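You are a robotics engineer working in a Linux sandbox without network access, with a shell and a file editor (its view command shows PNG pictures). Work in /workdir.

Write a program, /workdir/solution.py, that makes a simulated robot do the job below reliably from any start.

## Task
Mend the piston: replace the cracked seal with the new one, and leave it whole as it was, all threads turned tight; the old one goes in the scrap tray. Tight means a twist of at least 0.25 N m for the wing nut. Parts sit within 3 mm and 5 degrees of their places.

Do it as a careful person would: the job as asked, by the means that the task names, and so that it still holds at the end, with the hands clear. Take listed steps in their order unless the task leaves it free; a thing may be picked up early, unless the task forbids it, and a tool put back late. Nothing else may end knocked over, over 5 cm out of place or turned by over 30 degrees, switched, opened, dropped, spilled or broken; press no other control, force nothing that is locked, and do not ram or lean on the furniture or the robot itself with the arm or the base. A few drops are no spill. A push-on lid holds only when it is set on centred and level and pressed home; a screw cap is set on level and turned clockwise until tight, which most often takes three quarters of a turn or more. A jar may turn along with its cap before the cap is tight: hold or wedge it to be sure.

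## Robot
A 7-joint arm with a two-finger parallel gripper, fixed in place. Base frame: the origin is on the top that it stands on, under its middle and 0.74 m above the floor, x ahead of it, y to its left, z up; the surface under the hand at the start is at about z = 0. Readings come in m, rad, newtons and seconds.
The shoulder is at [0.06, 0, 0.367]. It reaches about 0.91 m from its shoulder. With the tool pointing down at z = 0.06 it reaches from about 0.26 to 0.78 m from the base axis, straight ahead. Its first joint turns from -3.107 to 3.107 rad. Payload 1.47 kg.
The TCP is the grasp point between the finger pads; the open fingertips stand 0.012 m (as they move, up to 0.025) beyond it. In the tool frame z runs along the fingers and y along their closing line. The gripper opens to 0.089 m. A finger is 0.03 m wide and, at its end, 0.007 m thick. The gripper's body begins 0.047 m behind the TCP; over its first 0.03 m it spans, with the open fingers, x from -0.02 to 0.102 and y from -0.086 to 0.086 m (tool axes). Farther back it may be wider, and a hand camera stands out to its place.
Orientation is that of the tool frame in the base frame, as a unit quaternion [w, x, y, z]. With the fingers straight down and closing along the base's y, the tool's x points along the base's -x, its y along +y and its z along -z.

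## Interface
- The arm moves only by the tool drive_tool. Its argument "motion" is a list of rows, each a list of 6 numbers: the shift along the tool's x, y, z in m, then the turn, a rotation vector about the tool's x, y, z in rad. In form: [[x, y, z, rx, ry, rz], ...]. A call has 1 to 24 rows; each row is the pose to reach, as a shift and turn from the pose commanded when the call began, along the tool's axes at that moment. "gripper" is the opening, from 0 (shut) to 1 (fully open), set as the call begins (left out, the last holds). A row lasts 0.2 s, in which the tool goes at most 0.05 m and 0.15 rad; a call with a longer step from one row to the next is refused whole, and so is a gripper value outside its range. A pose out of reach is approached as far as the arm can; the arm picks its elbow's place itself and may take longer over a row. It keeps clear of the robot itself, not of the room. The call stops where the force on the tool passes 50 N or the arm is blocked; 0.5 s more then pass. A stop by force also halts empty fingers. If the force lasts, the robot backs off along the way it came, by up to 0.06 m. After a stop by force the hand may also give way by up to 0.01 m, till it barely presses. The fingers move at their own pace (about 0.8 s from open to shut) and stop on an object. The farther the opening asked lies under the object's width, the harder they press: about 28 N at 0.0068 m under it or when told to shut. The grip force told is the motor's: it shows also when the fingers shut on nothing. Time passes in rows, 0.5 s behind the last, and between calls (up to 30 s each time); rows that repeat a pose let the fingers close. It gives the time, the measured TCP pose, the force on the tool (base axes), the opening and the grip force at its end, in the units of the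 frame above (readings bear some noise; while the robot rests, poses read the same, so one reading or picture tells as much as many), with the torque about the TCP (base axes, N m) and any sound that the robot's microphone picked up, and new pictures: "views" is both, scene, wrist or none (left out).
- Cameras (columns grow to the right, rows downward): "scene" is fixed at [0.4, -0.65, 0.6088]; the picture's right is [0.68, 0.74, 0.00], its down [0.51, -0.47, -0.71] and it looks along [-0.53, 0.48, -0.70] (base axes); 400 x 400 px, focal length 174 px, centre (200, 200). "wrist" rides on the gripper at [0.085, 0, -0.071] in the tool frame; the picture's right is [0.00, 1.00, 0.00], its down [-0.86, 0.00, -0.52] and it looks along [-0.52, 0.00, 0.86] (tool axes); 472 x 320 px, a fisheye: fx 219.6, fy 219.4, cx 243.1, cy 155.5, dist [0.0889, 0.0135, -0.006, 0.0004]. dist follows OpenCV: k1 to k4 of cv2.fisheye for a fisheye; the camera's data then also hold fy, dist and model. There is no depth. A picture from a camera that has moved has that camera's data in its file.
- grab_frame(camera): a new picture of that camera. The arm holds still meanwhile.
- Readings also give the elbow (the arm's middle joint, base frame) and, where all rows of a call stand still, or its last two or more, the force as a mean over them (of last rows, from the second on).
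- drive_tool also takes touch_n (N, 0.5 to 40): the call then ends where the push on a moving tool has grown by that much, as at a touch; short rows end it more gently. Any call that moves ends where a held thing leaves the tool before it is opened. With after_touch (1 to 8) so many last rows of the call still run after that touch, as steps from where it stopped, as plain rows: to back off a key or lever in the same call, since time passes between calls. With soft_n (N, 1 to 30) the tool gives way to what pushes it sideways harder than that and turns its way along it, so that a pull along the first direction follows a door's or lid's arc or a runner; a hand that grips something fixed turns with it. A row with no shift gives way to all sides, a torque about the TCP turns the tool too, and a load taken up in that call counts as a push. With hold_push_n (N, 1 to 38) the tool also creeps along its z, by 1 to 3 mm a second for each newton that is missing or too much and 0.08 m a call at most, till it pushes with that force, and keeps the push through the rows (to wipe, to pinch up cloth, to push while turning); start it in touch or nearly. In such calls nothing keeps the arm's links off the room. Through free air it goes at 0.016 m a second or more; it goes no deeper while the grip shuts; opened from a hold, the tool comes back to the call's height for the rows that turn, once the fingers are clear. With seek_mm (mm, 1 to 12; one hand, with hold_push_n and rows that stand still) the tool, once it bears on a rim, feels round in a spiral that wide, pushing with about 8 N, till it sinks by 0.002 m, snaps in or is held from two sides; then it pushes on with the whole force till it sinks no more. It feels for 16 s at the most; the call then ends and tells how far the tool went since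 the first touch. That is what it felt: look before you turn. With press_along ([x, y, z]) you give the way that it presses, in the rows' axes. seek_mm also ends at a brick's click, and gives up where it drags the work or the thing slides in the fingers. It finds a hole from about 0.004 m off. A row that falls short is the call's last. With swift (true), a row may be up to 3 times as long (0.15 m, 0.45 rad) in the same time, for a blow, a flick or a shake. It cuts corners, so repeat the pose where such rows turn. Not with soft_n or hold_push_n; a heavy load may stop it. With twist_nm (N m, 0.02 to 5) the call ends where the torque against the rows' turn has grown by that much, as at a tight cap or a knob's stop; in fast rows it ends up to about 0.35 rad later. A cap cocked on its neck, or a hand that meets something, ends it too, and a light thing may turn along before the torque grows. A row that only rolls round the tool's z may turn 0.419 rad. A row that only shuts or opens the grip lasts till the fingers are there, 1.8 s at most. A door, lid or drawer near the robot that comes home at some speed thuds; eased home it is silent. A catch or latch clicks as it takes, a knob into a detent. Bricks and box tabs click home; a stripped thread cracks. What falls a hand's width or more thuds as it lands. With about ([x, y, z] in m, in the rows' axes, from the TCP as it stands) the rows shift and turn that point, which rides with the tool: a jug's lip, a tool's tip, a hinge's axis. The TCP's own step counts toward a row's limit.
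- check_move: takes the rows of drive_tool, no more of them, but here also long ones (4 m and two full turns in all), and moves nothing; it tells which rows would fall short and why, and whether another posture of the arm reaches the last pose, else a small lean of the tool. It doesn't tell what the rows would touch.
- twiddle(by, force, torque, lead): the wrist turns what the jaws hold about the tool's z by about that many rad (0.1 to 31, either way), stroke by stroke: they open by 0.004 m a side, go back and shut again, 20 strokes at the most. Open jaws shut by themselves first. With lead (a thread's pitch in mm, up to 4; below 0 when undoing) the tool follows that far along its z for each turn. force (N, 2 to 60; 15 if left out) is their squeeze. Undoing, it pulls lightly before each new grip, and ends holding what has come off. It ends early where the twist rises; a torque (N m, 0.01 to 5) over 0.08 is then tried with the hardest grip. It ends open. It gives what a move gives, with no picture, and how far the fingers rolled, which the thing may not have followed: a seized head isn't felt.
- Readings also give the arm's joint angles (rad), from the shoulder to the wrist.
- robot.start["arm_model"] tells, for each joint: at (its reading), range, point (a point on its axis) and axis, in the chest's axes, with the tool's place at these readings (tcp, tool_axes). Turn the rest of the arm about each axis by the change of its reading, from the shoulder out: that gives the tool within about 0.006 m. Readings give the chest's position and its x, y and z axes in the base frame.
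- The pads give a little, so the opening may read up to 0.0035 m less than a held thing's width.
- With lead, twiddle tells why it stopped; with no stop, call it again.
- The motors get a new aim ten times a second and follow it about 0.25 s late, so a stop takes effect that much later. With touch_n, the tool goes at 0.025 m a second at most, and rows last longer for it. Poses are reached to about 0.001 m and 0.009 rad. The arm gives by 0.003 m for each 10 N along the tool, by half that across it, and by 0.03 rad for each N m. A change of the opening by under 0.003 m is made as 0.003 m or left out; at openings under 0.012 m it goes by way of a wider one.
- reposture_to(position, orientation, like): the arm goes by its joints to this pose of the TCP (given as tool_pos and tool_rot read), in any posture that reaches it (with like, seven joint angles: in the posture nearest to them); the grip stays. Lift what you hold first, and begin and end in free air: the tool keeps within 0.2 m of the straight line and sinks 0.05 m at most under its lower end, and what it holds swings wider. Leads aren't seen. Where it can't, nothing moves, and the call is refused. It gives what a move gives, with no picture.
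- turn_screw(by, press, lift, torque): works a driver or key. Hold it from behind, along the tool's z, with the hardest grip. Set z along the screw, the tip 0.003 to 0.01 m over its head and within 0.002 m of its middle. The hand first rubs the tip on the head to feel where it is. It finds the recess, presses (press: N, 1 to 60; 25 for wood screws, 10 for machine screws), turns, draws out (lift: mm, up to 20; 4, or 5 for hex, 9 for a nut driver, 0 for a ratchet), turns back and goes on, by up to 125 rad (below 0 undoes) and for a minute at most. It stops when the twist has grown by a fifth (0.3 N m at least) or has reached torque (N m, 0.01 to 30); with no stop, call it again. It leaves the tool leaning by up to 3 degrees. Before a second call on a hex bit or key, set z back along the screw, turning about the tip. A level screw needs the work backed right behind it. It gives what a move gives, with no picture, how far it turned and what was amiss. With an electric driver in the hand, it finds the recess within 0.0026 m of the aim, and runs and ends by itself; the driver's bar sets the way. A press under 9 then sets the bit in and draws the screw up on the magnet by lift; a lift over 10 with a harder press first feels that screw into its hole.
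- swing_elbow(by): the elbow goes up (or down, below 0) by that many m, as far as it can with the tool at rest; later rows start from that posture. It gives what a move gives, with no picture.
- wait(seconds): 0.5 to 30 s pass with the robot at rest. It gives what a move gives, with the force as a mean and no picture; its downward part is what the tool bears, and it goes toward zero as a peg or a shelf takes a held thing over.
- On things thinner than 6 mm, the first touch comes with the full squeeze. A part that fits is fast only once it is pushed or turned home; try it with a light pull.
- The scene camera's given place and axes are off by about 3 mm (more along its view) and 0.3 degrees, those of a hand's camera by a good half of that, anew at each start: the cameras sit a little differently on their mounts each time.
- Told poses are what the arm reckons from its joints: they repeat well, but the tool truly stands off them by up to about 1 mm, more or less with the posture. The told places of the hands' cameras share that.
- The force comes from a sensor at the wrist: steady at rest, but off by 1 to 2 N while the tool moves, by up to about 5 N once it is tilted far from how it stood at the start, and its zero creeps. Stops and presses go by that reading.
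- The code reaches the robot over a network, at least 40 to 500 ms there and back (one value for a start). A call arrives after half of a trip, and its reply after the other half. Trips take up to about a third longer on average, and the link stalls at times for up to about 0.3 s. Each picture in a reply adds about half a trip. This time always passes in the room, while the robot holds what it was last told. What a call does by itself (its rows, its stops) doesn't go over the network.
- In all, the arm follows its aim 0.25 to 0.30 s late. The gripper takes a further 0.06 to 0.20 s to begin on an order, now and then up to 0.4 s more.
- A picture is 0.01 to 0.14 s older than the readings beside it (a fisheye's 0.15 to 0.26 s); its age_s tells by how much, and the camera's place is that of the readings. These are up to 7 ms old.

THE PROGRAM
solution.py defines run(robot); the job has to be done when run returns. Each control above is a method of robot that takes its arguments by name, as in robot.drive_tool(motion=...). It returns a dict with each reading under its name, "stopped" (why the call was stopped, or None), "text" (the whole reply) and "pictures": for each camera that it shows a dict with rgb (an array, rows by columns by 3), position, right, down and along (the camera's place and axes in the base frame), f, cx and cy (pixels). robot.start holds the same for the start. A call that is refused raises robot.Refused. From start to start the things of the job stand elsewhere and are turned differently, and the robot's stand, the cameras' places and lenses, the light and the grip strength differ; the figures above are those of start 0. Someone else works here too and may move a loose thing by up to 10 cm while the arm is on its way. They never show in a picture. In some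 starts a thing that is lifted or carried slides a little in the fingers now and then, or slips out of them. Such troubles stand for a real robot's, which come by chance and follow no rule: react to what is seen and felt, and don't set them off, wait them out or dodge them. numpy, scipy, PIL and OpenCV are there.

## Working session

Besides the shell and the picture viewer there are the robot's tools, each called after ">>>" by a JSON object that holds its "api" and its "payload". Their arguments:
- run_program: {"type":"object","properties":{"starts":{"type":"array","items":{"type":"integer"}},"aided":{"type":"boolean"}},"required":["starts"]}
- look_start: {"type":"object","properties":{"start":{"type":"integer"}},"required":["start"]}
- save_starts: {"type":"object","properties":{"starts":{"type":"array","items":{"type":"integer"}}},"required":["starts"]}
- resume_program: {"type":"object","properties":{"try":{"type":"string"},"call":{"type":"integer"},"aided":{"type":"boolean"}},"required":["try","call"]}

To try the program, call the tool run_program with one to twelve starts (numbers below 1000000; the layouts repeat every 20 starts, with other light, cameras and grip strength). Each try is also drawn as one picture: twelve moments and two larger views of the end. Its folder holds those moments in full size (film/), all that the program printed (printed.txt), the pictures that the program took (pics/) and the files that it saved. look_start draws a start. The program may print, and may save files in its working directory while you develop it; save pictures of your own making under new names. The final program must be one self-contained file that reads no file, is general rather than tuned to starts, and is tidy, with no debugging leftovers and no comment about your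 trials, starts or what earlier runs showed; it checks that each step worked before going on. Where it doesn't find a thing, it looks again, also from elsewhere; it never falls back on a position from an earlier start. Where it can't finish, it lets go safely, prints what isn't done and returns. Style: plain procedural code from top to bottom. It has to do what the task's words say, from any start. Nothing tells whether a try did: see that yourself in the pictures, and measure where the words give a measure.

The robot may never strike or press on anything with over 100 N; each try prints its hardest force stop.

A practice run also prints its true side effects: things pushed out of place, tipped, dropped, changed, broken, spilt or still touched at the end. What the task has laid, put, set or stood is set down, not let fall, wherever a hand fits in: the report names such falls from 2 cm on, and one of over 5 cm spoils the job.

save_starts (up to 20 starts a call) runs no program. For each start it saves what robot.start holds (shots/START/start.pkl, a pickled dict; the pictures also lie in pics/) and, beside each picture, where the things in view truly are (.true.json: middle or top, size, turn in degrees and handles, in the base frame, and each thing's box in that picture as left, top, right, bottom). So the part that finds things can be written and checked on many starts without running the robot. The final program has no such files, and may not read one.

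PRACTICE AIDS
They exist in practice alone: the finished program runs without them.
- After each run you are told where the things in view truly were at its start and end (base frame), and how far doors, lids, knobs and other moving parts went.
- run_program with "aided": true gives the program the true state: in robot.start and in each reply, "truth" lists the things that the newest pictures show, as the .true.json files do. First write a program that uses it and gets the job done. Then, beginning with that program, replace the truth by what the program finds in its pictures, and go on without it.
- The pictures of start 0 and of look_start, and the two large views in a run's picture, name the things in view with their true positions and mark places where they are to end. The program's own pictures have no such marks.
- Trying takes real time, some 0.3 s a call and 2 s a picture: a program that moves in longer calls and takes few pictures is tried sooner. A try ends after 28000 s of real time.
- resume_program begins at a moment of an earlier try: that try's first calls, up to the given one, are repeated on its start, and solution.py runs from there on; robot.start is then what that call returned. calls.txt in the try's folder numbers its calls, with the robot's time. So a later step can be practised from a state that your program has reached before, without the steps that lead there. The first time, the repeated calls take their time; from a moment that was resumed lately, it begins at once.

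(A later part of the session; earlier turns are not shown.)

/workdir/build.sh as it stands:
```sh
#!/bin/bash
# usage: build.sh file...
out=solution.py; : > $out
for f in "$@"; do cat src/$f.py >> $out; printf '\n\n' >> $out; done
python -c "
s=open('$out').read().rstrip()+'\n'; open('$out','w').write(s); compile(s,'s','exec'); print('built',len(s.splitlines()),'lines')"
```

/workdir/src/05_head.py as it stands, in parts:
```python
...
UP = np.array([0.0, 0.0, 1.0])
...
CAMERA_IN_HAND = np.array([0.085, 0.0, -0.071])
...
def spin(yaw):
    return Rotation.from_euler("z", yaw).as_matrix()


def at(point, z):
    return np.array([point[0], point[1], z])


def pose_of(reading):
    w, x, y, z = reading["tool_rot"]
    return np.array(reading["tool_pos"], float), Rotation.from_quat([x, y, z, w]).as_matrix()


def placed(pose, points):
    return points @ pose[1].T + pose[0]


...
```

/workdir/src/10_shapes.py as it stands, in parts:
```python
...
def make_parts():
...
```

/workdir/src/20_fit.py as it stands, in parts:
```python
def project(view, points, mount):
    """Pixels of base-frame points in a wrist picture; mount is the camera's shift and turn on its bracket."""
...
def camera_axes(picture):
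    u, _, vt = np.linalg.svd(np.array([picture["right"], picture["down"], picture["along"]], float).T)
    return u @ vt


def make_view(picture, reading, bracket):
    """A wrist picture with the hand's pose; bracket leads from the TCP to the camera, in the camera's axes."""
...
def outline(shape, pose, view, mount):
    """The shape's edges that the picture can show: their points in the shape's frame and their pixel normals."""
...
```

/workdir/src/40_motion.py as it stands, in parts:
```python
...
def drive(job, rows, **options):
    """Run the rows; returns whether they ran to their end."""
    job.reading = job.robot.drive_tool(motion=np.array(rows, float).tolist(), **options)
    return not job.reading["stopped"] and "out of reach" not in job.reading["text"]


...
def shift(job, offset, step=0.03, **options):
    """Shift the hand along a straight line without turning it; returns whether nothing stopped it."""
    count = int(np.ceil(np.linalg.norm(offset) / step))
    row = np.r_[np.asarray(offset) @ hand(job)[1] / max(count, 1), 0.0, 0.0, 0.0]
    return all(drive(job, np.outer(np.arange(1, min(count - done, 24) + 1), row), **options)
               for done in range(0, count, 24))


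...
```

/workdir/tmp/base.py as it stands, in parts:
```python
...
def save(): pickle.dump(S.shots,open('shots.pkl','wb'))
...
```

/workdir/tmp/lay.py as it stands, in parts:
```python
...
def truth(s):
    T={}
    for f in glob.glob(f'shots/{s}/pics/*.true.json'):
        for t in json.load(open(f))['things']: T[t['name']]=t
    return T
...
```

```bash
cd /workdir; cut -c1-170 runs/011_start0/log.txt | awk 'NR<45 || NR>75' | head -230
```

```text
   #1 drive 1.0 [-100.1 -349.5  400.4] y0 0.0888 [0.1, -0.2, 0.1] 0.0 
   #2 repos 3.4 [-156.4 -473.1  379.3] y66 0.0888 [0.2, 0.1, 0.0] -0.01 
   #3 drive 4.6 [-156.3 -472.9  379.5] y66 0.0888 [0.1, 0.1, 0.1] -0.01 
   #4 drive 6.6 [ -27.3 -492.2  381.1] y80 0.0888 [-0.1, -0.1, 0.0] 0.0 
   #5 drive 7.8 [ -27.4 -492.5  380.9] y80 0.0888 [-0.1, 0.0, 0.2] 0.0 
   #6 drive 9.8 [  74.3 -560.2  379.5] y92 0.0888 [0.1, 0.1, 0.3] -0.01 
   #7 drive 11.0 [  73.8 -559.8  379.5] y92 0.0888 [0.0, 0.2, 0.2] -0.01 
   #8 drive 13.2 [ 163.2 -448.   380.2] y103 0.0888 [0.2, 0.1, 0.1] -0.02 
   #9 drive 14.4 [ 163.1 -448.5  380.3] y102 0.0888 [0.1, -0.2, 0.1] -0.02 
   #10 drive 16.8 [ 291.5 -510.5  379.7] y115 0.0888 [0.2, 0.0, 0.0] -0.02 
   #11 drive 18.0 [ 291.1 -510.4  379.6] y115 0.0888 [0.0, 0.1, 0.1] -0.01 
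   #12 drive 20.0 [ 352.4 -405.   379.7] y126 0.0888 [0.0, 0.1, 0.2] 0.0 
   #13 drive 21.2 [ 352.5 -405.7  379.9] y126 0.0888 [0.2, 0.0, 0.4] -0.01 
   #14 drive 25.6 [ 141.9 -353.5  209.6] y-131 0.0888 [-0.3, -0.2, 0.1] 0.0 
   #15 drive 26.8 [ 141.8 -353.6  209.5] y-131 0.0888 [0.0, 0.1, 0.1] 0.0 
   #16 drive 30.2 [ 141.  -354.6  180.3] y146 0.0888 [0.0, -0.1, 0.4] 0.01 
   #17 drive 31.4 [ 141.1 -354.3  180.1] y146 0.0888 [0.0, 0.0, 0.4] 0.0 
   #18 drive 34.8 [ 141.  -353.6  210.3] y60 0.0888 [-0.1, -0.2, 0.4] 0.0 
   #19 drive 35.9 [ 141.  -353.6  210.2] y60 0.0888 [-0.1, -0.1, 0.2] 0.0 
   #20 drive 39.3 [ 141.  -353.6  179.4] y-23 0.0888 [0.0, -0.1, 0.4] 0.01 
   #21 drive 40.5 [ 141.  -353.8  179.6] y-23 0.0888 [0.1, -0.2, 0.2] 0.0 
stack [ 141.3 -353.4    0. ] 135.0146 [-2.  -0.4 -0.1 -4.5  1.   0.8] 0.4903
===== park wing nut
   #22 drive 42.4 [ 141.5 -354.1  185.4] y-23 0.0888 [-0.1, -0.1, 0.2] 0.0 
   #23 drive 44.0 [ 141.  -354.1  185.3] y-45 0.064 [0.1, 0.0, 0.1] 0.0 
   #24 drive 45.2 [ 141.6 -352.5  164.3] y-45 0.064 [-0.1, 0.0, 0.5] 0.0 
   #25 drive 46.8 [ 140.9 -353.8  140.3] y-45 0.064 [-0.2, 0.1, 0.5] 0.01 
   #26 drive 48.6 [ 141.7 -353.7  140.4] y-45 0.0212 [1.8, 1.6, 1.0] 0.03 
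   #27 drive 54.4 [ 141.  -353.2  142.2] y147 0.0208 [2.2, 3.1, 3.7] -0.04 
   #28 drive 56.9 [ 141.  -353.6  142.5] y-150 0.0208 [0.5, 1.4, 3.0] -0.04 
undo 0.1131 0.0208 [0.02, -0.05, -0.04] [-1.436, 0.03, 0.089, 2.637, -0.005, 0.476, -1.869]
   #29 drive 58.7 [ 141.1 -353.5  141.4] y-150 0.0636 [0.0, -0.3, 0.3] 0.0 
   #30 drive 63.9 [ 141.3 -353.4  140.9] y46 0.0636 [-0.1, -0.3, 0.3] 0.0 
   #31 drive 65.5 [ 140.8 -353.6  140.9] y30 0.0636 [-0.5, -0.4, -0.1] 0.0 
   #32 drive 67.3 [ 140.5 -353.9  140.8] y30 0.0216 [-0.6, 0.6, 0.4] 0.03 
   #33 drive 73.0 [ 141.9 -353.3  141.8] y-150 0.0216 [2.2, 1.4, 0.9] -0.05 
undo 0.1138 0.0216 [0.01, -0.06, -0.05] [-1.255, 0.031, -0.087, 2.637, 0.003, 0.475, -1.876]
   #34 drive 74.8 [ 141.2 -353.5  141.9] y-150 0.0636 [-0.1, -0.3, 0.3] 0.0 
   #35 drive 80.0 [ 141.3 -353.7  141.9] y46 0.0636 [-0.1, 0.1, 0.2] 0.01 
   #36 drive 81.4 [ 141.1 -353.7  141.8] y30 0.0636 [0.0, -0.3, 0.1] 0.0 
   #37 drive 83.4 [ 141.1 -353.6  141.7] y30 0.0216 [-0.2, -0.1, 0.2] 0.03 
   #38 drive 89.0 [ 141.5 -353.2  142.2] y-150 0.0216 [1.8, 1.7, 1.0] -0.04 
undo 0.1146 0.0216 [0.02, -0.04, -0.04] [-1.124, 0.03, -0.218, 2.637, 0.016, 0.475, -1.883]
   #39 drive 90.8 [ 141.4 -353.4  142.3] y-150 0.0636 [0.0, -0.1, 0.1] -0.01 
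   #66 drive 176.5 [ 142.  -353.7  146.1] y30 0.064 [0.1, -0.1, 0.4] 0.0 
   #67 drive 178.2 [ 141.9 -353.3  145.8] y30 0.0216 [-0.5, 0.7, 0.3] 0.03 
   #68 drive 183.8 [ 141.  -353.7  146.8] y-150 0.0216 [-2.6, -1.6, 0.3] -0.04 
undo 0.1191 0.0216 [0.02, 0.01, -0.04] [-0.773, 0.021, -0.569, 2.634, 0.017, 0.494, -1.878]
   #69 drive 185.6 [ 142.1 -353.5  146.8] y-150 0.0636 [-0.2, -0.4, 0.3] 0.0 
   #70 drive 190.8 [ 141.3 -353.6  146.9] y46 0.0636 [-0.1, -0.5, 0.2] 0.0 
   #71 drive 192.3 [ 141.4 -353.1  147.1] y30 0.0636 [0.1, -0.3, 0.2] 0.0 
   #72 drive 194.1 [ 141.5 -353.2  146.9] y30 0.0216 [0.1, -1.1, 0.3] 0.03 
   #73 drive 199.6 [ 141.2 -353.6  147.5] y-150 0.0216 [-0.2, -0.6, 0.5] -0.04 
undo 0.1198 0.0216 [0.06, 0.0, -0.04] [-0.744, 0.014, -0.599, 2.637, 0.003, 0.49, -1.871]
   #74 drive 201.2 [ 141.2 -353.6  147.5] y-150 0.0636 [-0.1, -0.4, 0.3] 0.0 
   #75 drive 206.5 [ 140.9 -353.5  147.8] y46 0.0636 [-0.2, -0.3, 0.3] 0.01 
   #76 drive 207.9 [ 141.8 -352.9  148. ] y30 0.0636 [-0.4, -0.4, 0.2] 0.01 
   #77 drive 209.7 [ 142.  -353.3  148.1] y30 0.0212 [0.7, -1.9, 0.3] 0.02 
   #78 drive 215.3 [ 140.9 -353.7  148.8] y-150 0.0212 [-2.3, -2.3, 0.2] -0.04 
undo 0.1206 0.0212 [-0.03, 0.05, -0.04] [-0.723, 0.01, -0.623, 2.635, 0.012, 0.496, -1.883]
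   #79 drive 216.8 [ 140.9 -353.7  148.8] y-150 0.0212 [-0.7, -0.5, 0.4] 0.02 stopped in row 3: TOUCH
   #80 drive 218.6 [ 141.5 -352.9  148.7] y-150 0.0636 [-0.3, -0.3, 0.1] 0.01 
   #81 drive 223.9 [ 141.5 -353.1  148.7] y46 0.0636 [-0.2, -0.2, 0.2] 0.0 
   #82 drive 225.2 [ 140.5 -353.9  148.6] y30 0.0636 [0.0, -0.2, 0.3] 0.01 
   #83 drive 227.2 [ 140.4 -353.8  148.5] y30 0.0216 [-0.6, 0.5, 0.2] 0.02 
   #84 drive 232.8 [ 141.8 -353.3  148.8] y-150 0.0216 [2.2, 1.5, 0.8] 0.0 
undo 0.1213 0.0216 [0.06, -0.06, 0.0] [-0.719, 0.012, -0.623, 2.632, 0.021, 0.504, -1.89]
   #85 drive 235.8 [ 140.8 -353.8  154.4] y-150 0.0216 [0.0, -0.4, -0.2] 0.0 
      truth wing nut [0.14, -0.354, 0.139] -176.0000 0 [-0.8 -0.2 15.4]
   #86 drive 237.0 [ 140.7 -353.8  154.4] y-150 0.0216 [0.0, -0.4, -0.2] 0.0 
   #87 drive 238.2 [ 140.7 -353.9  154.4] y-150 0.0216 [0.0, -0.3, -0.4] 0.01 
in hand wing nut [ 0.6  0.  29.2] [-1.9 -0.2 -0.8] 0.3095
   #88 drive 239.8 [ 141.  -354.2  185.6] y-150 0.0216 [-0.1, -0.3, -0.6] 0.0 
      truth wing nut [0.14, -0.355, 0.17] -176.0000 0 [-1.3  0.2 15.6]
   #89 drive 241.4 [ 140.9 -353.5  249.8] y-150 0.0216 [0.1, -0.4, -0.4] 0.0 
      truth wing nut [0.14, -0.354, 0.235] -176.0000 0 [-1.1  0.  14.8]
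   #90 repos 243.2 [ 140.6 -353.3  249.4] y-150 0.0216 [-0.2, -0.4, -0.1] 0.01 
   #91 drive 246.6 [ 218.8 -275.3  184.7] y120 0.0216 [-0.3, -0.4, -0.2] 0.01 
      truth wing nut [0.219, -0.275, 0.17] 94.0000 1 [-0.3 -0.3 14.7]
   #92 drive 248.4 [ 219.  -275.    59.3] y120 0.0216 [-0.3, -0.5, -0.4] 0.01 
      truth wing nut [0.218, -0.274, 0.044] 94.0000 0 [-1.3  0.4 15.3]
   #93 drive 249.5 [ 218.8 -275.3   59.5] y120 0.0216 [-0.1, -0.2, -0.4] 0.01 
check wing nut [-0.1  0.   0.3] [-0.  12.2 -0. ] 0.2093
   #94 drive 251.3 [ 217.9 -275.1   36.5] y120 0.0216 [0.0, -0.2, -0.2] 0.01 
      truth wing nut [0.218, -0.275, 0.021] 94.0000 1 [-0.1 -0.2 15.5]
   #95 drive 255.2 [ 218.6 -274.5   27.8] y120 0.0216 [0.0, -0.3, 0.4] 0.01 stopped in row 15: TOUCH
      truth wing nut [0.218, -0.274, 0.013] 94.0000 0 [-0.8  0.2 14.8]
set down wing nut True [ 219.  -275.2   -1.4]
   #96 drive 256.6 [ 218.5 -274.4   27.7] y120 0.0332 [0.0, -0.1, 0.4] 0.01 
   #97 drive 258.2 [ 218.6 -274.8   57.6] y120 0.0332 [-0.1, 0.0, 0.0] 0.0 
   #98 drive 259.7 [ 218.6 -274.5  130. ] y120 0.0332 [-0.1, -0.1, -0.1] 0.0 
   #99 drive 261.5 [ 218.6 -274.7  130. ] y120 0.0888 [-0.2, 0.0, 0.1] 0.01 
   #100 drive 262.7 [ 218.6 -274.7  130. ] y120 0.0888 [-0.2, -0.2, 0.2] 0.0 
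===== park valve weight
   #101 drive 264.3 [ 218.6 -274.7  185.5] y120 0.0888 [-0.1, -0.5, 0.7] 0.0 
   #102 drive 267.0 [ 141.6 -352.8  184.5] y105 0.046 [0.1, 0.1, 0.2] 0.0 
   #103 drive 269.0 [ 140.7 -353.9  154.6] y105 0.046 [0.0, -0.1, 0.1] 0.0 
   #104 drive 270.9 [ 141.  -354.3  130.4] y105 0.046 [0.1, -0.2, 0.5] 0.01 
   #105 drive 272.7 [ 141.  -354.2  130.5] y105 0.026 [0.5, -0.1, 0.9] 0.0 
   #106 drive 273.9 [ 141.  -354.2  130.5] y105 0.026 [0.6, 0.2, 0.6] 0.0 
in hand valve weight [-0.7  0.  35.5] [-0.   0.  -0.2] 0.4125
   #107 drive 277.3 [ 141.1 -353.8  184.9] y105 0.026 [-0.1, -0.5, -0.8] 0.0 
      truth valve weight [0.141, -0.353, 0.159] 135.0000 1 [-0.8 -0.  25.9]
   #108 drive 279.1 [ 268.  -387.4  184. ] y120 0.026 [-0.3, -0.3, -0.7] 0.0 
      truth valve weight [0.268, -0.387, 0.157] 150.0000 0 [-0.3 -0.3 27. ]
   #109 drive 280.9 [ 267.2 -387.7   65.4] y120 0.026 [0.4, -0.3, -0.7] -0.01 
      truth valve weight [0.267, -0.387, 0.039] 150.0000 1 [-0.7 -0.1 26.4]
   #110 drive 282.1 [ 266.8 -387.4   65.7] y120 0.026 [-0.1, -0.3, -0.6] 0.0 
check valve weight [ 0.  0. -0.] [-0.   4.7  0. ] 0.5729
   #111 drive 283.9 [ 267.2 -387.7   42.5] y120 0.026 [-0.2, -0.4, -0.5] 0.0 
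      truth valve weight [0.267, -0.387, 0.016] 150.0000 1 [-0.7 -0.1 26.5]
   #112 drive 287.4 [ 267.  -387.9   35. ] y120 0.026 [-0.4, 0.2, 0.9] 0.0 stopped in row 13: TOUCH
      truth valve weight [0.267, -0.388, 0.009] 150.0000 0 [ 0.1  0.  26. ]
set down valve weight True [ 266.7 -387.3   -0.5]
   #113 drive 289.0 [ 267.  -387.9   35. ] y120 0.0376 [-0.1, -0.2, 0.4] 0.01 
   #114 drive 290.6 [ 267.  -387.7   65.6] y120 0.0376 [-0.1, -0.3, -0.1] 0.01 
   #115 drive 292.2 [ 266.3 -387.5  129.4] y120 0.0376 [-0.5, -0.3, 0.0] 0.0 
   #116 drive 293.9 [ 266.2 -387.9  129.6] y120 0.0888 [-0.2, -0.3, 0.0] 0.0 
   #117 drive 295.1 [ 266.2 -387.9  129.6] y120 0.0888 [-0.3, -0.2, 0.0] 0.0 
===== park spreader
   #118 drive 296.8 [ 266.6 -387.5  184.6] y120 0.0888 [-0.3, -0.2, 0.2] 0.01 
   #119 drive 298.5 [ 140.6 -353.5  185. ] y105 0.0436 [-0.2, -0.2, 0.0] 0.0 
   #120 drive 299.9 [ 141.9 -354.2  150.4] y105 0.0436 [-0.2, -0.6, 0.4] 0.01 
   #121 drive 302.7 [ 141.  -353.8  109.6] y105 0.0436 [-0.2, -0.3, 0.3] 0.0 
   #122 drive 304.3 [ 140.9 -353.5  109.3] y105 0.024 [-0.2, -0.4, 0.2] 0.01 
   #123 drive 305.5 [ 140.9 -353.6  109.3] y105 0.024 [-0.2, -0.1, 0.3] 0.0 
in hand spreader [ 0.   0.  40.3] [-0.7  0.  -0.1] 0.3192
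   #124 drive 309.9 [ 141.1 -353.6  185. ] y105 0.024 [-0.2, -0.2, -1.4] 0.0 
      truth spreader [0.141, -0.354, 0.158] 135.0000 0 [ 0.4  0.2 27. ]
   #125 drive 312.3 [ 363.  -413.8  184.9] y120 0.024 [0.2, -0.6, -1.5] 0.01 
      truth spreader [0.363, -0.414, 0.158] 149.0000 0 [ 0.2  0.1 26.9]
   #126 drive 314.1 [ 364.4 -413.    69.9] y120 0.024 [0.0, -0.1, -1.0] 0.0 
      truth spreader [0.365, -0.413, 0.043] 150.0000 0 [ 0.4 -0.5 26.9]
   #127 drive 315.3 [ 364.  -412.7   70.1] y120 0.024 [-0.1, -0.3, -1.1] 0.0 
check spreader [ 0.  -0.1  0.3] [-0.   6.4  0. ] 0.5793
   #128 drive 317.1 [ 362.8 -412.5   47.2] y120 0.024 [0.0, -0.1, -1.0] 0.01 
      truth spreader [0.363, -0.413, 0.02] 150.0000 0 [ 0.4  0.1 27.2]
   #129 drive 320.8 [ 363.5 -412.9   39.8] y120 0.024 [-0.1, -0.1, 0.1] 0.01 stopped in row 14: TOUCH
      truth spreader [0.364, -0.413, 0.013] 150.0000 0 [ 0.2 -0.3 26.8]
set down spreader True [ 363.7 -413.    -0.5]
   #130 drive 322.4 [ 363.5 -412.9   39.8] y120 0.036 [-0.1, -0.2, 0.1] 0.01 
   #131 drive 324.0 [ 362.3 -412.4   70.1] y120 0.036 [-0.1, -0.2, 0.0] 0.0 
   #132 drive 325.5 [ 363.2 -412.8  129.6] y120 0.036 [-0.3, -0.3, -0.4] 0.0 
   #133 drive 327.3 [ 363.2 -412.7  129.4] y120 0.0884 [-0.2, -0.1, 0.0] 0.01 
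   #134 drive 328.5 [ 363.2 -412.7  129.4] y120 0.0884 [-0.3, -0.1, -0.1] 0.01 
===== scrap cracked seal
   #135 drive 330.1 [ 363.3 -412.5  185.7] y120 0.0884 [-0.1, -0.1, -0.2] 0.0 
   #136 drive 332.4 [ 141.  -353.9  185.1] y105 0.0776 [-0.1, -0.2, -0.4] 0.01 
   #137 drive 333.8 [ 141.6 -353.8  149.7] y105 0.0776 [0.0, -0.2, 0.0] 0.0 
   #138 drive 337.2 [ 141.3 -352.9   91.1] y105 0.0776 [-0.2, -0.3, 0.0] 0.01 
   #139 drive 339.4 [ 141.2 -353.1   91.6] y105 0.0576 [-0.4, 0.8, 3.0] 0.01 
   #140 drive 340.5 [ 141.2 -353.1   91.6] y105 0.0576 [-0.4, 0.8, 2.9] 0.0 
in hand cracked seal [ 0.4  0.  25.6] [-0.2 -0.1  0. ] 0.3484
   #141 drive 345.5 [ 140.8 -353.4  184.7] y105 0.0576 [-0.1, 0.0, -0.2] 0.0 
      truth cracked seal [0.141, -0.354, 0.167] 135.0000 1 [ 0.7 -0.1 17.7]
   #142 drive 348.1 [ 223.2 -529.   185. ] y48 0.0576 [-0.1, 0.3, -0.6] 0.0 
      truth cracked seal [0.223, -0.529, 0.168] 78.0000 1 [ 0.2  0.1 17. ]
   #143 drive 350.1 [ 222.2 -530.4   59.9] y48 0.0576 [0.0, 0.0, -0.2] 0.0 
      truth cracked seal [0.222, -0.531, 0.043] 78.0000 1 [ 0.6 -0.3 16.9]
   #144 drive 351.3 [ 222.1 -530.3   59.7] y48 0.0576 [-0.1, 0.0, -0.2] 0.0 
check cracked seal [ 0.1 -0.1  0.1] [0.  8.7 0. ] 0.4374
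   #145 drive 353.1 [ 222.1 -530.    36.4] y48 0.0576 [-0.4, -0.1, -0.2] 0.0 
      truth cracked seal [0.222, -0.53, 0.019] 78.0000 1 [ 0.1 -0.1 17.4]
   #146 drive 356.7 [ 222.3 -530.6   29.8] y48 0.0576 [-0.4, 0.1, 0.6] 0.01 stopped in row 14: TOUCH
      truth cracked seal [0.222, -0.531, 0.013] 78.0000 0 [ 0.5 -0.2 16.8]
set down cracked seal True [ 221.9 -530.7    4.2]
   #147 drive 358.3 [ 222.2 -529.4   29.7] y48 0.0692 [-0.3, -0.2, -0.2] 0.0 
      truth cracked seal [0.222, -0.529, 0.013] 78.0000 0 [-0.1  0.3 16.7]
   #148 drive 359.9 [ 222.7 -529.1   59.5] y48 0.0692 [-0.3, 0.0, -0.1] 0.0 
   #149 drive 361.5 [ 222.6 -529.1  130.3] y48 0.0692 [-0.3, -0.1, -0.3] 0.0 
   #150 drive 363.1 [ 222.5 -529.4  130.2] y48 0.0888 [-0.1, 0.0, -0.3] 0.0 
   #151 drive 364.3 [ 222.5 -529.4  130.2] y48 0.0888 [-0.2, -0.2, -0.1] 0.0 
===== fit_back seal
   #152 drive 365.9 [ 222.7 -529.3  184.8] y48 0.0888 [-0.3, 0.2, -0.2] 0.01 
   #153 drive 368.4 [  27.9 -359.7  185.4] y45 0.0888 [-0.2, -0.2, -0.3] 0.01 
   #154 drive 370.2 [  27.5 -360.7   74.7] y45 0.0888 [0.0, 0.3, -0.1] 0.01 
   #155 drive 371.5 [  27.4 -360.2   74.8] y45 0.0888 [-0.2, -0.1, -0.2] 0.01 
refit seal [  27.7 -360.2    0. ] -116.0000 0.6765
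   #156 drive 373.5 [  28.4 -360.1   50.2] y45 0.078 [-0.3, 0.0, -0.2] 0.01 
   #157 drive 375.9 [  27.4 -360.6   25.5] y45 0.078 [-0.1, 0.3, -0.4] 0.01 
   #158 drive 378.3 [  27.4 -360.6   25.8] y45 0.0576 [-0.6, -0.3, 2.2] -0.01 
   #159 drive 379.4 [  27.4 -360.5   25.8] y45 0.0576 [-0.1, -0.7, 2.2] 0.01 
in hand seal [-0.7  0.  25.8] [-0.4 -0.1 -0.1] 0.6226
   #160 drive 382.0 [  26.9 -360.6  184.8] y45 0.0576 [0.0, -0.2, -0.3] 0.0 
      truth seal [0.028, -0.36, 0.168] -116.0000 0 [-1.3 -0.4 16.8]
   #161 drive 384.6 [ 141.6 -354.3  184.7] y101 0.0576 [-0.4, 0.0, -0.4] 0.01 
      truth seal [0.141, -0.354, 0.167] -60.0000 0 [-0.5  0.4 17.7]
   #162 drive 385.8 [ 141.4 -354.   176.3] y101 0.0576 [-0.5, 0.2, -0.1] 0.01 
      truth seal [0.141, -0.353, 0.159] -60.0000 0 [-1.1  0.3 17.3]
   #163 drive 387.3 [ 141.6 -353.9  158.6] y101 0.0576 [-0.2, 0.0, -0.3] 0.01 
      truth seal [0.141, -0.353, 0.141] -60.0000 0 [-1.1  0.3 17.6]
   #164 drive 388.5 [ 141.5 -353.8  158.5] y101 0.0576 [-0.3, 0.1, -0.2] 0.01 
check seal [ 0.1  0.1 -0.2] [-0.   3.7  0. ] 0.5030
   #165 drive 390.1 [ 141.6 -353.8  153.9] y101 0.0576 [-0.1, -0.1, -0.2] 0.01 
      truth seal [0.141, -0.353, 0.137] -60.0000 0 [-1.   0.4 16.9]
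   #166 drive 393.0 [ 141.8 -354.1  149.9] y101 0.0576 [-0.3, 0.0, 0.1] 0.0 stopped in row 10: TOUCH
      truth seal [0.141, -0.353, 0.133] -60.0000 0 [-1.4  0.5 16.9]
probe seal [0. 0. 0.] True [  0.3  -0.2 124.1]
   #167 drive 394.1 [ 142.1 -352.8  158.6] y101 0.0576 [-0.3, -0.1, -0.4] 0.0 
      truth seal [0.142, -0.352, 0.141] -60.0000 0 [-0.9 -0.2 17.6]
   #168 drive 395.3 [ 142.  -352.8  158.4] y101 0.0576 [-0.2, -0.1, -0.4] 0.0 
check seal [ 0.2  0.  -0.2] [-0.   5.1  0. ] 0.5131
   #169 drive 396.9 [ 143.1 -353.5  153.7] y101 0.0576 [-0.4, -0.1, -0.2] 0.01 
      truth seal [0.143, -0.353, 0.136] -60.0000 0 [-0.6 -0.1 17.7]
   #170 drive 399.9 [ 142.8 -354.2  150.5] y101 0.0576 [-0.5, -0.2, 0.3] 0.01 stopped in row 11: TOUCH
      truth seal [0.143, -0.353, 0.133] -60.0000 0 [-1.2 -0.5 17.5]
probe seal [1.1 0.6 0. ] True [  1.2  -0.3 124.7]
   #171 drive 401.1 [ 141.3 -351.8  158.9] y101 0.0576 [-0.2, 0.1, -0.5] 0.0 
      truth seal [0.141, -0.351, 0.142] -60.0000 0 [-0.8  0.2 16.9]
   #172 drive 402.3 [ 141.4 -352.   158.9] y101 0.0576 [-0.1, 0.0, -0.5] 0.01 
check seal [ 0.   0.  -0.1] [-0.   4.6  0. ] 0.5434
   #173 drive 403.9 [ 141.4 -352.5  153.3] y101 0.0576 [-0.2, 0.0, 0.0] 0.01 
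      truth seal [0.141, -0.352, 0.136] -60.0000 0 [-0.7  0.2 17.3]
   #174 drive 407.1 [ 141.7 -353.2  150.2] y101 0.0576 [-0.1, -0.1, 0.2] 0.0 stopped in row 11: TOUCH
      truth seal [0.141, -0.353, 0.133] -60.0000 0 [-0.4  0.6 17.2]
probe seal [0.  1.3 0. ] True [  0.2   0.7 124.4]
   #175 drive 408.3 [ 139.9 -352.9  158.2] y101 0.0576 [-0.3, -0.1, -0.4] 0.0 
      truth seal [0.14, -0.352, 0.141] -60.0000 1 [-1.1 -0.3 17.2]
   #176 drive 409.4 [ 140.  -353.1  158.2] y101 0.0576 [-0.3, 0.0, -0.3] 0.0 
check seal [ 0.2  0.  -0.2] [0.  8.6 0. ] 0.4967
   #177 drive 411.0 [ 140.1 -353.3  153.7] y101 0.0576 [-0.1, 0.1, -0.4] 0.01 
      truth seal [0.14, -0.352, 0.137] -60.0000 0 [-1.3 -0.1 16.7]
   #178 drive 414.4 [ 140.6 -354.1  149.9] y101 0.0576 [0.2, -1.5, -1.6] 0.0 stopped in row 12: TOUCH
      truth seal [0.14, -0.353, 0.132] -60.0000 0 [-1.2  0.4 17.9]
probe seal [-1.1  0.7  0. ] True [ -0.8  -0.  124.1]
   #179 drive 415.6 [ 139.8 -353.3  159.2] y101 0.0576 [-0.4, -0.2, -0.5] 0.01 
      truth seal [0.14, -0.352, 0.142] -60.0000 1 [-1.3 -0.5 17.2]
   #180 drive 416.7 [ 139.8 -353.3  159. ] y101 0.0576 [-0.3, -0.2, -0.4] 0.01 
check seal [ 0.4  0.  -0.3] [ 0.  16.5  0. ] 0.5270
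   #181 drive 418.3 [ 140.1 -354.8  153.9] y101 0.0576 [-0.4, 0.0, -0.5] 0.01 
```

```bash
cd /workdir; grep -E "^probe|TOUCH" runs/011_start0/log.txt | tail -27 | cut -c1-150; cat > tmp/lib.py <<'EOF_PY'
import pickle,sys,glob,os
for f in ('05_head','10_shapes','20_fit'): exec(open(f'/workdir/src/{f}.py').read())
from PIL import Image, ImageDraw
def load(run):
    R=pickle.load(open(glob.glob(f'/workdir/runs/{run}*/record.pkl')[0],'rb'))
    st=R[0][2]; bracket=(pose_of(st)[1]@CAMERA_IN_HAND)@camera_axes(st['pictures']['wrist'])
    mount=np.zeros(6); out=[]; rod=None
    for tag,n,r in R:
        if tag=='mount': mount=r['mount']; rod=r['rod']; continue
        if 'wrist' in r['pictures'] and 'tool_pos' in r:
            v=make_view(r['pictures']['wrist'],r,bracket); v.tag=tag; v.n=n; v.truth={t['name']:t for t in r.get('truth',[]) if 'centre' in t}; v.r=r; out.append(v)
    return out,mount,rod
def img(view,scale=1,gamma=1.0):
    im=Image.fromarray(np.uint8(255*(np.clip(view.rgb,0,255)/255)**gamma)); im=im.resize((int(im.width*scale),int(im.height*scale)),Image.BICUBIC)
    ImageDraw.Draw(im).text((3,3),f'{view.tag} #{view.n}',fill=(255,0,255)); return im
def overlay(shape,pose,view,mount,size=110,scale=5,dots=True):
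    pts,n=outline(shape,pose,view,mount); px=project(view,placed(pose,pts if len(pts) else shape.points),mount); c=np.round((px.min(0)+px.max(0))/2).astype(int)-size//2
    im=Image.fromarray(np.uint8(255*(view.rgb/255)**0.7)).crop((c[0],c[1],c[0]+size,c[1]+size)).resize((int(size*scale),)*2,Image.BICUBIC); d=ImageDraw.Draw(im)
    if dots:
        for p in (px-c+0.5)*scale: d.ellipse([p[0]-.7,p[1]-.7,p[0]+.7,p[1]+.7],fill=(255,0,0))
    return im
def tile(ims,cols,out='/workdir/tmp/a.png'):
    w=max(i.width for i in ims);h=max(i.height for i in ims)
    M=Image.new('RGB',(w*cols,h*((len(ims)+cols-1)//cols)))
    for k,i in enumerate(ims): M.paste(i,((k%cols)*w,(k//cols)*h))
    M.save(out)
def tpose(t): return at(t['centre'],t['foot_top_z'][0]), spin(np.radians(t['yaw']))
EOF_PY
cat > tmp/t.py <<'EOF_PY'
exec(open('/workdir/tmp/lib.py').read())
V,mount,rod=load('011'); P=make_parts(); B={v.n:v for v in V}
print([(v.tag,v.n) for v in V])
ims=[overlay(P.new_seal.shape,tpose(B[155].truth['seal']),B[155],mount,110,5,False),overlay(P.new_seal.shape,tpose(B[155].truth['seal']),B[155],mount,110,5),
overlay(P.new_seal.shape,tpose(B[164].truth['seal']),B[164],mount,137,4,False),overlay(P.new_seal.shape,tpose(B[151].truth['cracked seal']),B[151],mount,110,5,False),
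overlay(P.new_seal.shape,tpose(B[144].truth['cracked seal']),B[144],mount,137,4,False),overlay(P.new_seal.shape,tpose(B[159].truth['seal']),B[159],mount,137,4,False)]
tile(ims,3)
EOF_PY
python tmp/t.py
```

```text
   #146 drive 356.7 [ 222.3 -530.6   29.8] y48 0.0576 [-0.4, 0.1, 0.6] 0.01 stopped in row 14: TOUCH
   #166 drive 393.0 [ 141.8 -354.1  149.9] y101 0.0576 [-0.3, 0.0, 0.1] 0.0 stopped in row 10: TOUCH
probe seal [0. 0. 0.] True [  0.3  -0.2 124.1]
   #170 drive 399.9 [ 142.8 -354.2  150.5] y101 0.0576 [-0.5, -0.2, 0.3] 0.01 stopped in row 11: TOUCH
probe seal [1.1 0.6 0. ] True [  1.2  -0.3 124.7]
   #174 drive 407.1 [ 141.7 -353.2  150.2] y101 0.0576 [-0.1, -0.1, 0.2] 0.0 stopped in row 11: TOUCH
probe seal [0.  1.3 0. ] True [  0.2   0.7 124.4]
   #178 drive 414.4 [ 140.6 -354.1  149.9] y101 0.0576 [0.2, -1.5, -1.6] 0.0 stopped in row 12: TOUCH
probe seal [-1.1  0.7  0. ] True [ -0.8  -0.  124.1]
   #182 drive 421.3 [ 140.4 -355.1  150.8] y101 0.0576 [-0.1, 0.0, 0.1] 0.01 stopped in row 10: TOUCH
probe seal [-1.1 -0.6  0. ] True [ -1.2  -1.2 125. ]
   #186 drive 428.4 [ 141.6 -355.4  149.8] y101 0.0576 [-0.1, -0.4, -0.8] 0.0 stopped in row 11: TOUCH
probe seal [-0.  -1.3  0. ] True [ 1.00e-01 -1.60e+00  1.24e+02]
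   #190 drive 435.0 [ 142.6 -354.8  150.3] y101 0.0576 [-0.3, -0.3, 0.0] 0.01 stopped in row 9: TOUCH
probe seal [ 1.1 -0.7  0. ] True [  1.1  -1.  124.5]
   #194 drive 441.5 [ 143.4 -351.5  151.6] y101 0.0576 [-0.3, -0.2, 0.1] 0.02 stopped in row 8: TOUCH
probe seal [1.3 2.2 0. ] True [  1.9   2.3 125.8]
   #198 drive 447.7 [ 139.9 -352.3  151.5] y101 0.0576 [-0.1, -0.2, 0.2] 0.01 stopped in row 6: TOUCH
probe seal [-1.3  2.3  0. ] True [ -1.8   1.7 125.7]
   #202 drive 454.4 [ 139.6 -353.9  151.1] y101 0.0576 [0.1, -0.4, 0.4] 0.01 stopped in row 8: TOUCH
probe seal [-2.6  0.   0. ] True [ -1.9  -0.  125.3]
   #206 drive 460.9 [ 140.1 -356.3  151.6] y101 0.0576 [-0.3, -0.2, 0.4] 0.01 stopped in row 8: TOUCH
probe seal [-1.3 -2.2  0. ] True [ -1.4  -2.3 125.8]
   #210 drive 467.3 [ 143.1 -356.3  151.5] y101 0.0576 [-0.4, -0.1, 0.1] 0.0 stopped in row 7: TOUCH
probe seal [ 1.3 -2.3  0. ] True [  1.8  -2.2 125.7]
   #214 drive 474.2 [ 144.6 -354.6  151.6] y101 0.0576 [-0.3, -0.2, 0.3] 0.01 stopped in row 9: TOUCH
probe seal [ 2.6 -0.   0. ] True [  3.1  -0.6 125.8]
[('start', 0), ('survey0', 3), ('survey', 5), ('survey', 7), ('survey', 9), ('survey', 11), ('survey', 13), ('stack', 15), ('stack', 17), ('stack', 19), ('stack', 21), ('take wing nut', 87), ('held wing nut', 93), ('after park wing nut', 100), ('take valve weight', 106), ('held valve weight', 110), ('after park valve weight', 117), ('take spreader', 123), ('held spreader', 127), ('after park spreader', 134), ('take cracked seal', 140), ('held cracked seal', 144), ('after scrap cracked seal', 151), ('take seal', 155), ('take seal', 159), ('held seal', 164), ('held seal', 168), ('held seal', 172), ('held seal', 176), ('held seal', 180), ('held seal', 184), ('held seal', 188), ('held seal', 192), ('held seal', 196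), ('held seal', 200), ('held seal', 204), ('held seal', 208), ('held seal', 212)]
```

View /workdir/tmp/a.png

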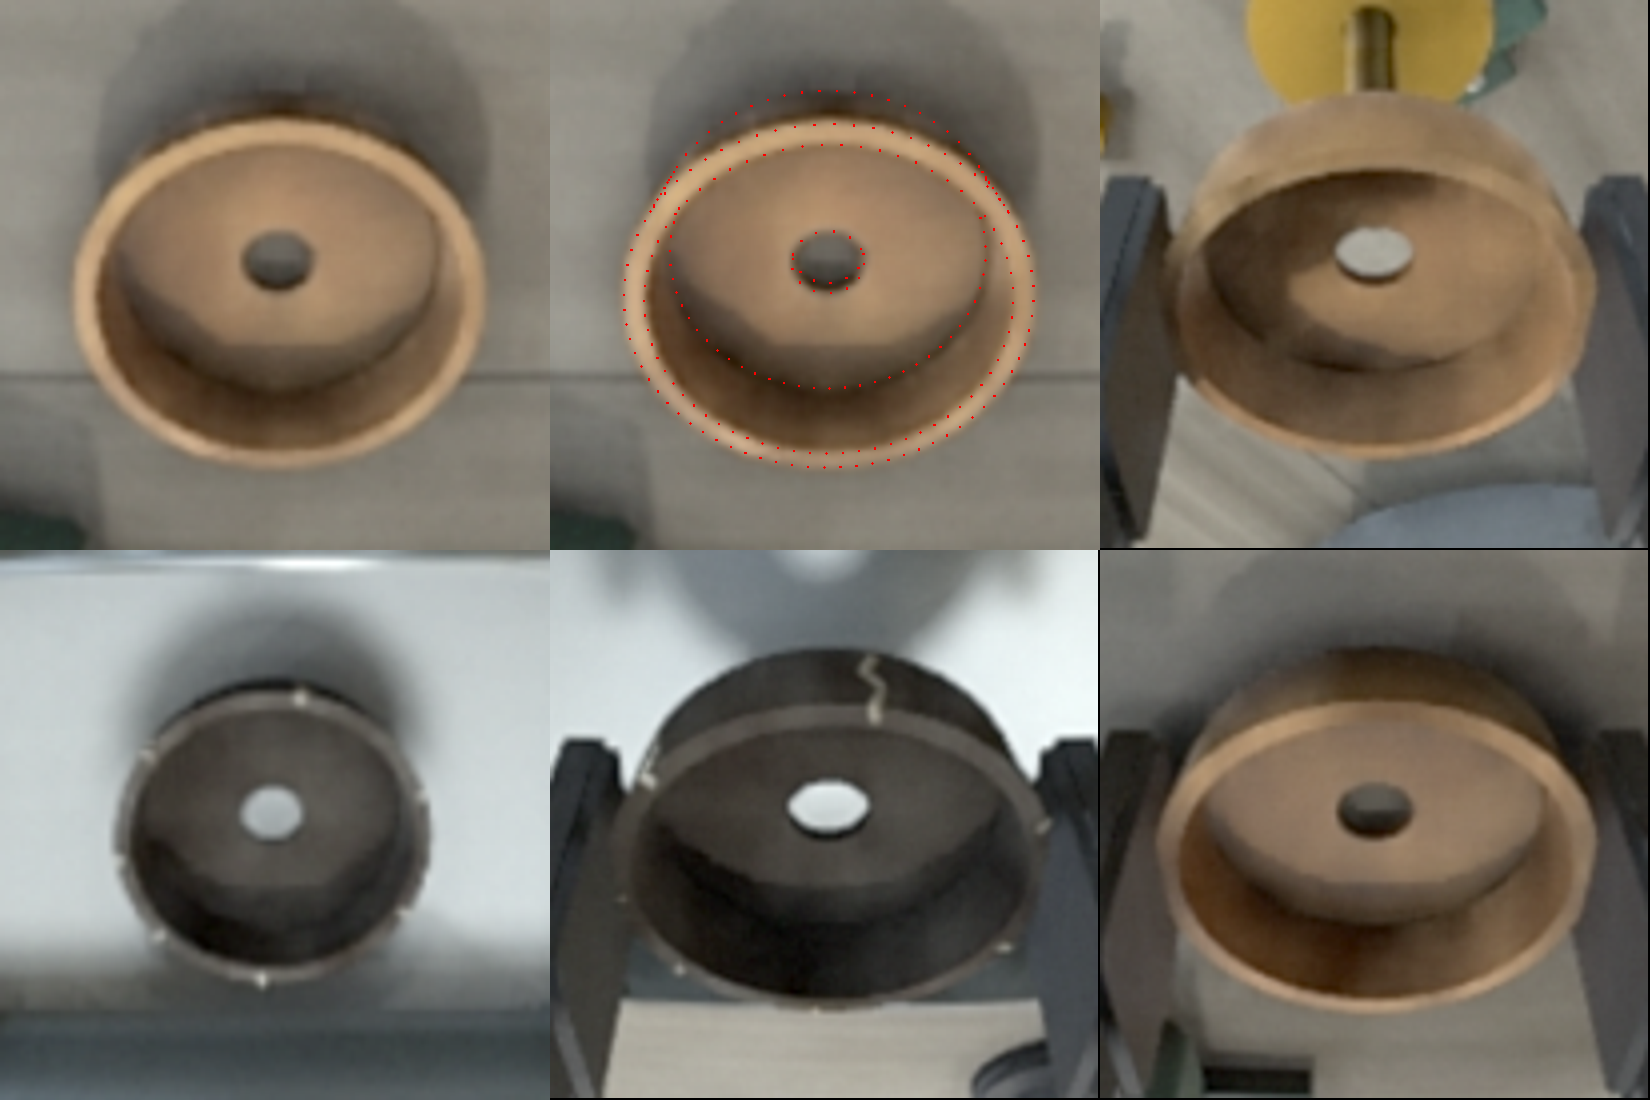

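```bash
cd /workdir; cat > src/81_try.py <<'EOF_PY'
def work(robot):
    job = SimpleNamespace(robot=robot, reading=robot.start)
    for k in range(30):
        shift(job, -0.0005 * UP, step=0.0005)
        job.reading = robot.wait(seconds=0.5)
        if job.reading["ft_force"][2] > 30: break
    shift(job, -0.04 * UP, step=0.002, touch_n=10)
    for k in range(24):
        shift(job, -0.001 * UP, step=0.0005)
        if job.reading["ft_force"][2] > 30: break
    drive(job, [np.zeros(6)], views="wrist")
EOF_PY
./build.sh 05_head 10_shapes 20_fit 40_motion 50_handle 60_nut 80_aided 81_try
```

```text
built 904 lines
```

>>> {"api": "resume_program", "payload": {"try": "runs/011_start0", "call": 166, "aided": true}}

```text
start 0: the program ran to its end; ended at 511 s after 86 calls; force stops 0; side effects: pp cup is still touched; picture: runs/012_start0/film.png
truly, at the start (base frame, m): piston body middle [0.141, -0.354, 0.059], turned 135.0 degrees; seal middle [0.028, -0.36, 0.009], turned -116.0 degrees; spreader middle [0.141, -0.354, 0.082], turned 135.0 degrees; valve weight middle [0.141, -0.354, 0.104], turned 135.0 degrees; wing nut middle [0.141, -0.354, 0.125], turned 135.0 degrees; cracked seal middle [0.141, -0.354, 0.074], turned 135.0 degrees; scrap tray top [0.222, -0.53, 0.004], turned 138.0 degrees; leaflet middle [-0.103, -0.534, 0.133], turned 124.0 degrees
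truly, at the end (base frame, m): piston body middle [0.141, -0.354, 0.059], turned 135.0 degrees; seal middle [0.141, -0.355, 0.075], turned -59.0 degrees; spreader middle [0.364, -0.413, 0.013], turned 150.0 degrees; valve weight middle [0.267, -0.388, 0.009], turned 150.0 degrees; wing nut middle [0.218, -0.274, 0.013], turned 95.0 degrees; cracked seal middle [0.222, -0.529, 0.013], turned 78.0 degrees; scrap tray top [0.222, -0.53, 0.004], turned 138.0 degrees; scrap tray middle [0.222, -0.53, 0.016], turned 138.0 degrees; leaflet middle [-0.103, -0.534, 0.133], turned 124.0 degrees; frog middle [0.255, -0.071, 0.038], turned 147.0 degrees
```

```bash
cd /workdir; grep -v drive runs/012_start0/log.txt | cut -c1-130 | head -40; tail -42 runs/012_start0/log.txt | cut -c1-130
```

```text
   #2 wait 395.6 [ 141.5 -354.1  150.1] y101 0.0576 [-0.2, 0.2, 0.1] 0.0 
   #4 wait 398.2 [ 141.5 -354.1  150. ] y101 0.0576 [-0.8, 1.0, 2.3] 0.01 
   #6 wait 400.8 [ 141.5 -354.1  150. ] y101 0.0576 [-0.5, 1.0, 2.4] 0.0 
   #8 wait 403.4 [ 141.8 -354.3  149.1] y101 0.0576 [-0.4, 0.8, 2.6] 0.01 
   #10 wait 406.0 [ 141.8 -354.3  149.1] y101 0.0576 [-0.3, 0.6, 2.5] 0.01 
   #12 wait 408.6 [ 141.6 -354.4  148.6] y101 0.0576 [0.5, -0.1, 2.6] 0.0 
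   #14 wait 411.2 [ 141.4 -354.6  148.4] y101 0.0576 [0.5, 0.1, 2.6] 0.01 
   #16 wait 413.9 [ 141.2 -354.6  148. ] y101 0.0576 [0.5, 0.2, 2.9] 0.0 
   #18 wait 416.5 [ 141.2 -354.7  148. ] y101 0.0576 [-0.9, 1.8, 4.7] 0.01 
   #20 wait 419.1 [ 141.3 -354.9  147.8] y101 0.0576 [0.5, 1.2, 5.3] 0.01 
   #22 wait 421.7 [ 141.3 -354.9  147.7] y101 0.0576 [0.3, 1.1, 5.3] 0.01 
   #24 wait 424.4 [ 141.5 -354.9  146.7] y101 0.0576 [-0.8, 0.2, 5.6] 0.01 
   #26 wait 427.0 [ 141.5 -354.9  146.7] y101 0.0576 [-0.8, 0.3, 5.7] 0.01 
   #28 wait 429.7 [ 141.7 -355.   145.6] y101 0.0576 [-0.8, 0.4, 5.7] 0.03 
   #30 wait 432.3 [ 141.7 -355.   145.6] y101 0.0576 [-0.7, 0.4, 5.7] 0.02 
   #32 wait 434.9 [ 141.9 -355.   144.6] y101 0.0576 [-0.6, 0.1, 5.7] 0.02 
   #34 wait 437.6 [ 141.9 -355.   144.6] y101 0.0576 [-0.6, 0.3, 5.8] 0.02 
   #36 wait 440.1 [ 142.  -355.4  143.8] y101 0.0576 [-0.6, 0.2, 5.7] 0.02 
   #38 wait 442.7 [ 142.  -355.4  143.7] y101 0.0576 [-0.6, 0.0, 5.8] 0.02 
   #40 wait 445.4 [ 142.  -355.4  143.7] y101 0.0576 [-0.5, -0.1, 5.6] 0.02 
   #42 wait 447.9 [ 141.9 -355.5  142.4] y101 0.0576 [0.4, 1.3, 6.3] 0.01 
   #44 wait 450.7 [ 141.9 -355.5  142.3] y101 0.0576 [0.3, 1.2, 6.2] 0.01 
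   #46 wait 453.3 [ 142.2 -355.1  141.1] y101 0.0576 [-0.8, 0.2, 6.1] 0.01 
   #48 wait 455.9 [ 142.2 -355.1  141.1] y101 0.0576 [-0.7, 0.0, 6.1] 0.01 
   #50 wait 458.6 [ 142.2 -355.1  141.1] y101 0.0576 [-0.5, 0.1, 6.1] 0.01 
   #52 wait 461.2 [ 141.6 -355.4  139.9] y101 0.0576 [1.2, 0.2, 5.8] 0.0 
   #54 wait 463.8 [ 141.7 -355.3  139. ] y101 0.0576 [-0.8, 0.2, 6.1] 0.0 
   #56 wait 466.4 [ 141.8 -355.3  139. ] y101 0.0576 [-0.8, 0.1, 6.0] 0.02 
   #58 wait 469.1 [ 141.8 -355.3  139. ] y101 0.0576 [-0.9, 0.1, 6.1] 0.01 
   #60 wait 471.7 [ 142.1 -355.6  138.1] y101 0.0576 [-0.8, 0.2, 6.2] 0.01 
      truth seal [0.141, -0.355, 0.081] -60.0000 1 [-0.8  0.2 16.8]
      truth seal [0.141, -0.355, 0.078] -60.0000 1 [-0.8  0.5 17.5]
   #47 drive 454.5 [ 142.2 -355.1  141.1] y101 0.0576 [-0.7, 0.0, 6.1] 0.01 
   #48 wait 455.9 [ 142.2 -355.1  141.1] y101 0.0576 [-0.7, 0.0, 6.1] 0.01 
   #49 drive 457.2 [ 142.2 -355.1  141.1] y101 0.0576 [-0.7, 0.1, 6.0] 0.01 
   #50 wait 458.6 [ 142.2 -355.1  141.1] y101 0.0576 [-0.5, 0.1, 6.1] 0.01 
   #51 drive 459.8 [ 141.7 -355.4  139.9] y101 0.0576 [1.2, 0.1, 5.7] 0.01 
   #52 wait 461.2 [ 141.6 -355.4  139.9] y101 0.0576 [1.2, 0.2, 5.8] 0.0 
   #53 drive 462.4 [ 141.7 -355.3  139.1] y101 0.0576 [-0.7, 0.0, 6.1] 0.01 
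   #54 wait 463.8 [ 141.7 -355.3  139. ] y101 0.0576 [-0.8, 0.2, 6.1] 0.0 
   #55 drive 465.0 [ 141.8 -355.3  139. ] y101 0.0576 [-0.9, 0.2, 6.2] 0.02 
   #56 wait 466.4 [ 141.8 -355.3  139. ] y101 0.0576 [-0.8, 0.1, 6.0] 0.02 
   #57 drive 467.6 [ 141.8 -355.3  139. ] y101 0.0576 [-0.8, 0.1, 6.0] 0.01 
   #58 wait 469.1 [ 141.8 -355.3  139. ] y101 0.0576 [-0.9, 0.1, 6.1] 0.01 
   #59 drive 470.2 [ 142.1 -355.6  138.1] y101 0.0576 [-0.9, 0.3, 6.3] 0.01 
   #60 wait 471.7 [ 142.1 -355.6  138.1] y101 0.0576 [-0.8, 0.2, 6.2] 0.01 
   #61 drive 476.7 [ 141.4 -355.6   97.8] y101 0.0576 [-0.4, 0.2, 5.9] 0.01 
      truth seal [0.141, -0.355, 0.081] -60.0000 1 [-0.8  0.2 16.8]
   #62 drive 478.0 [ 141.4 -355.6   96.6] y101 0.0576 [-0.3, 0.2, 6.2] 0.01 
   #63 drive 479.4 [ 141.7 -355.5   95.5] y101 0.0576 [-0.4, 0.0, 6.0] 0.01 
      truth seal [0.141, -0.355, 0.078] -60.0000 1 [-0.8  0.5 17.5]
   #64 drive 480.8 [ 141.7 -355.5   95.5] y101 0.0576 [-0.4, 0.1, 5.9] 0.01 
   #65 drive 482.2 [ 141.6 -355.6   94.4] y101 0.0576 [-0.5, 0.1, 6.3] 0.01 
   #66 drive 483.6 [ 141.6 -355.6   93.3] y101 0.0576 [-0.5, 0.1, 6.1] 0.01 
   #67 drive 485.0 [ 141.3 -355.7   92.3] y101 0.0576 [0.5, -0.6, 5.7] 0.01 
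   #68 drive 486.4 [ 141.3 -355.8   91.8] y101 0.0576 [-0.8, 0.9, 7.9] 0.0 
   #69 drive 487.8 [ 141.3 -355.8   91.8] y101 0.0576 [-1.1, 2.7, 11.9] 0.01 
   #70 drive 489.1 [ 141.3 -355.8   91.8] y101 0.0576 [-1.5, 3.8, 14.7] 0.01 
   #71 drive 490.5 [ 141.4 -355.5   91.8] y101 0.0576 [-1.7, 4.8, 17.1] -0.01 
   #72 drive 491.9 [ 141.4 -355.5   90.9] y101 0.0576 [-2.1, 5.0, 18.0] -0.03 
   #73 drive 493.2 [ 141.4 -355.8   90.4] y101 0.0576 [-2.0, 5.1, 18.5] -0.03 
   #74 drive 494.6 [ 141.5 -355.8   89.7] y101 0.0576 [-2.0, 4.9, 18.6] -0.03 
   #75 drive 496.0 [ 141.5 -355.9   89.4] y101 0.0576 [-0.6, 4.3, 18.9] -0.04 
   #76 drive 497.4 [ 141.6 -356.3   88.2] y101 0.0576 [-2.3, 2.9, 18.6] -0.02 
   #77 drive 498.7 [ 141.5 -356.5   87.4] y101 0.0576 [-2.3, 2.9, 18.9] -0.03 
   #78 drive 500.1 [ 141.5 -356.6   86.3] y101 0.0576 [-2.0, 2.8, 18.8] -0.04 
   #79 drive 501.5 [ 141.6 -356.6   85.7] y101 0.0576 [-2.1, 2.8, 19.0] -0.04 
   #80 drive 502.9 [ 141.6 -357.    84. ] y101 0.0576 [-2.3, 2.7, 18.8] -0.04 
   #81 drive 504.3 [ 141.6 -357.1   83.1] y101 0.0576 [-2.3, 2.7, 18.8] -0.04 
   #82 drive 505.7 [ 141.9 -357.    82.1] y101 0.0576 [-0.9, 1.9, 18.9] -0.05 
   #83 drive 507.1 [ 141.8 -357.5   81.4] y101 0.0576 [-1.2, 2.1, 18.8] -0.05 
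   #84 drive 508.5 [ 141.8 -357.2   80.6] y101 0.0572 [-1.1, 1.9, 18.6] -0.04 
   #85 drive 509.9 [ 141.7 -357.5   79.4] y101 0.0572 [-1.0, 2.2, 19.2] -0.05 
   #86 drive 511.1 [ 141.7 -357.5   79.4] y101 0.0572 [-1.1, 1.6, 20.2] 0.04 
```

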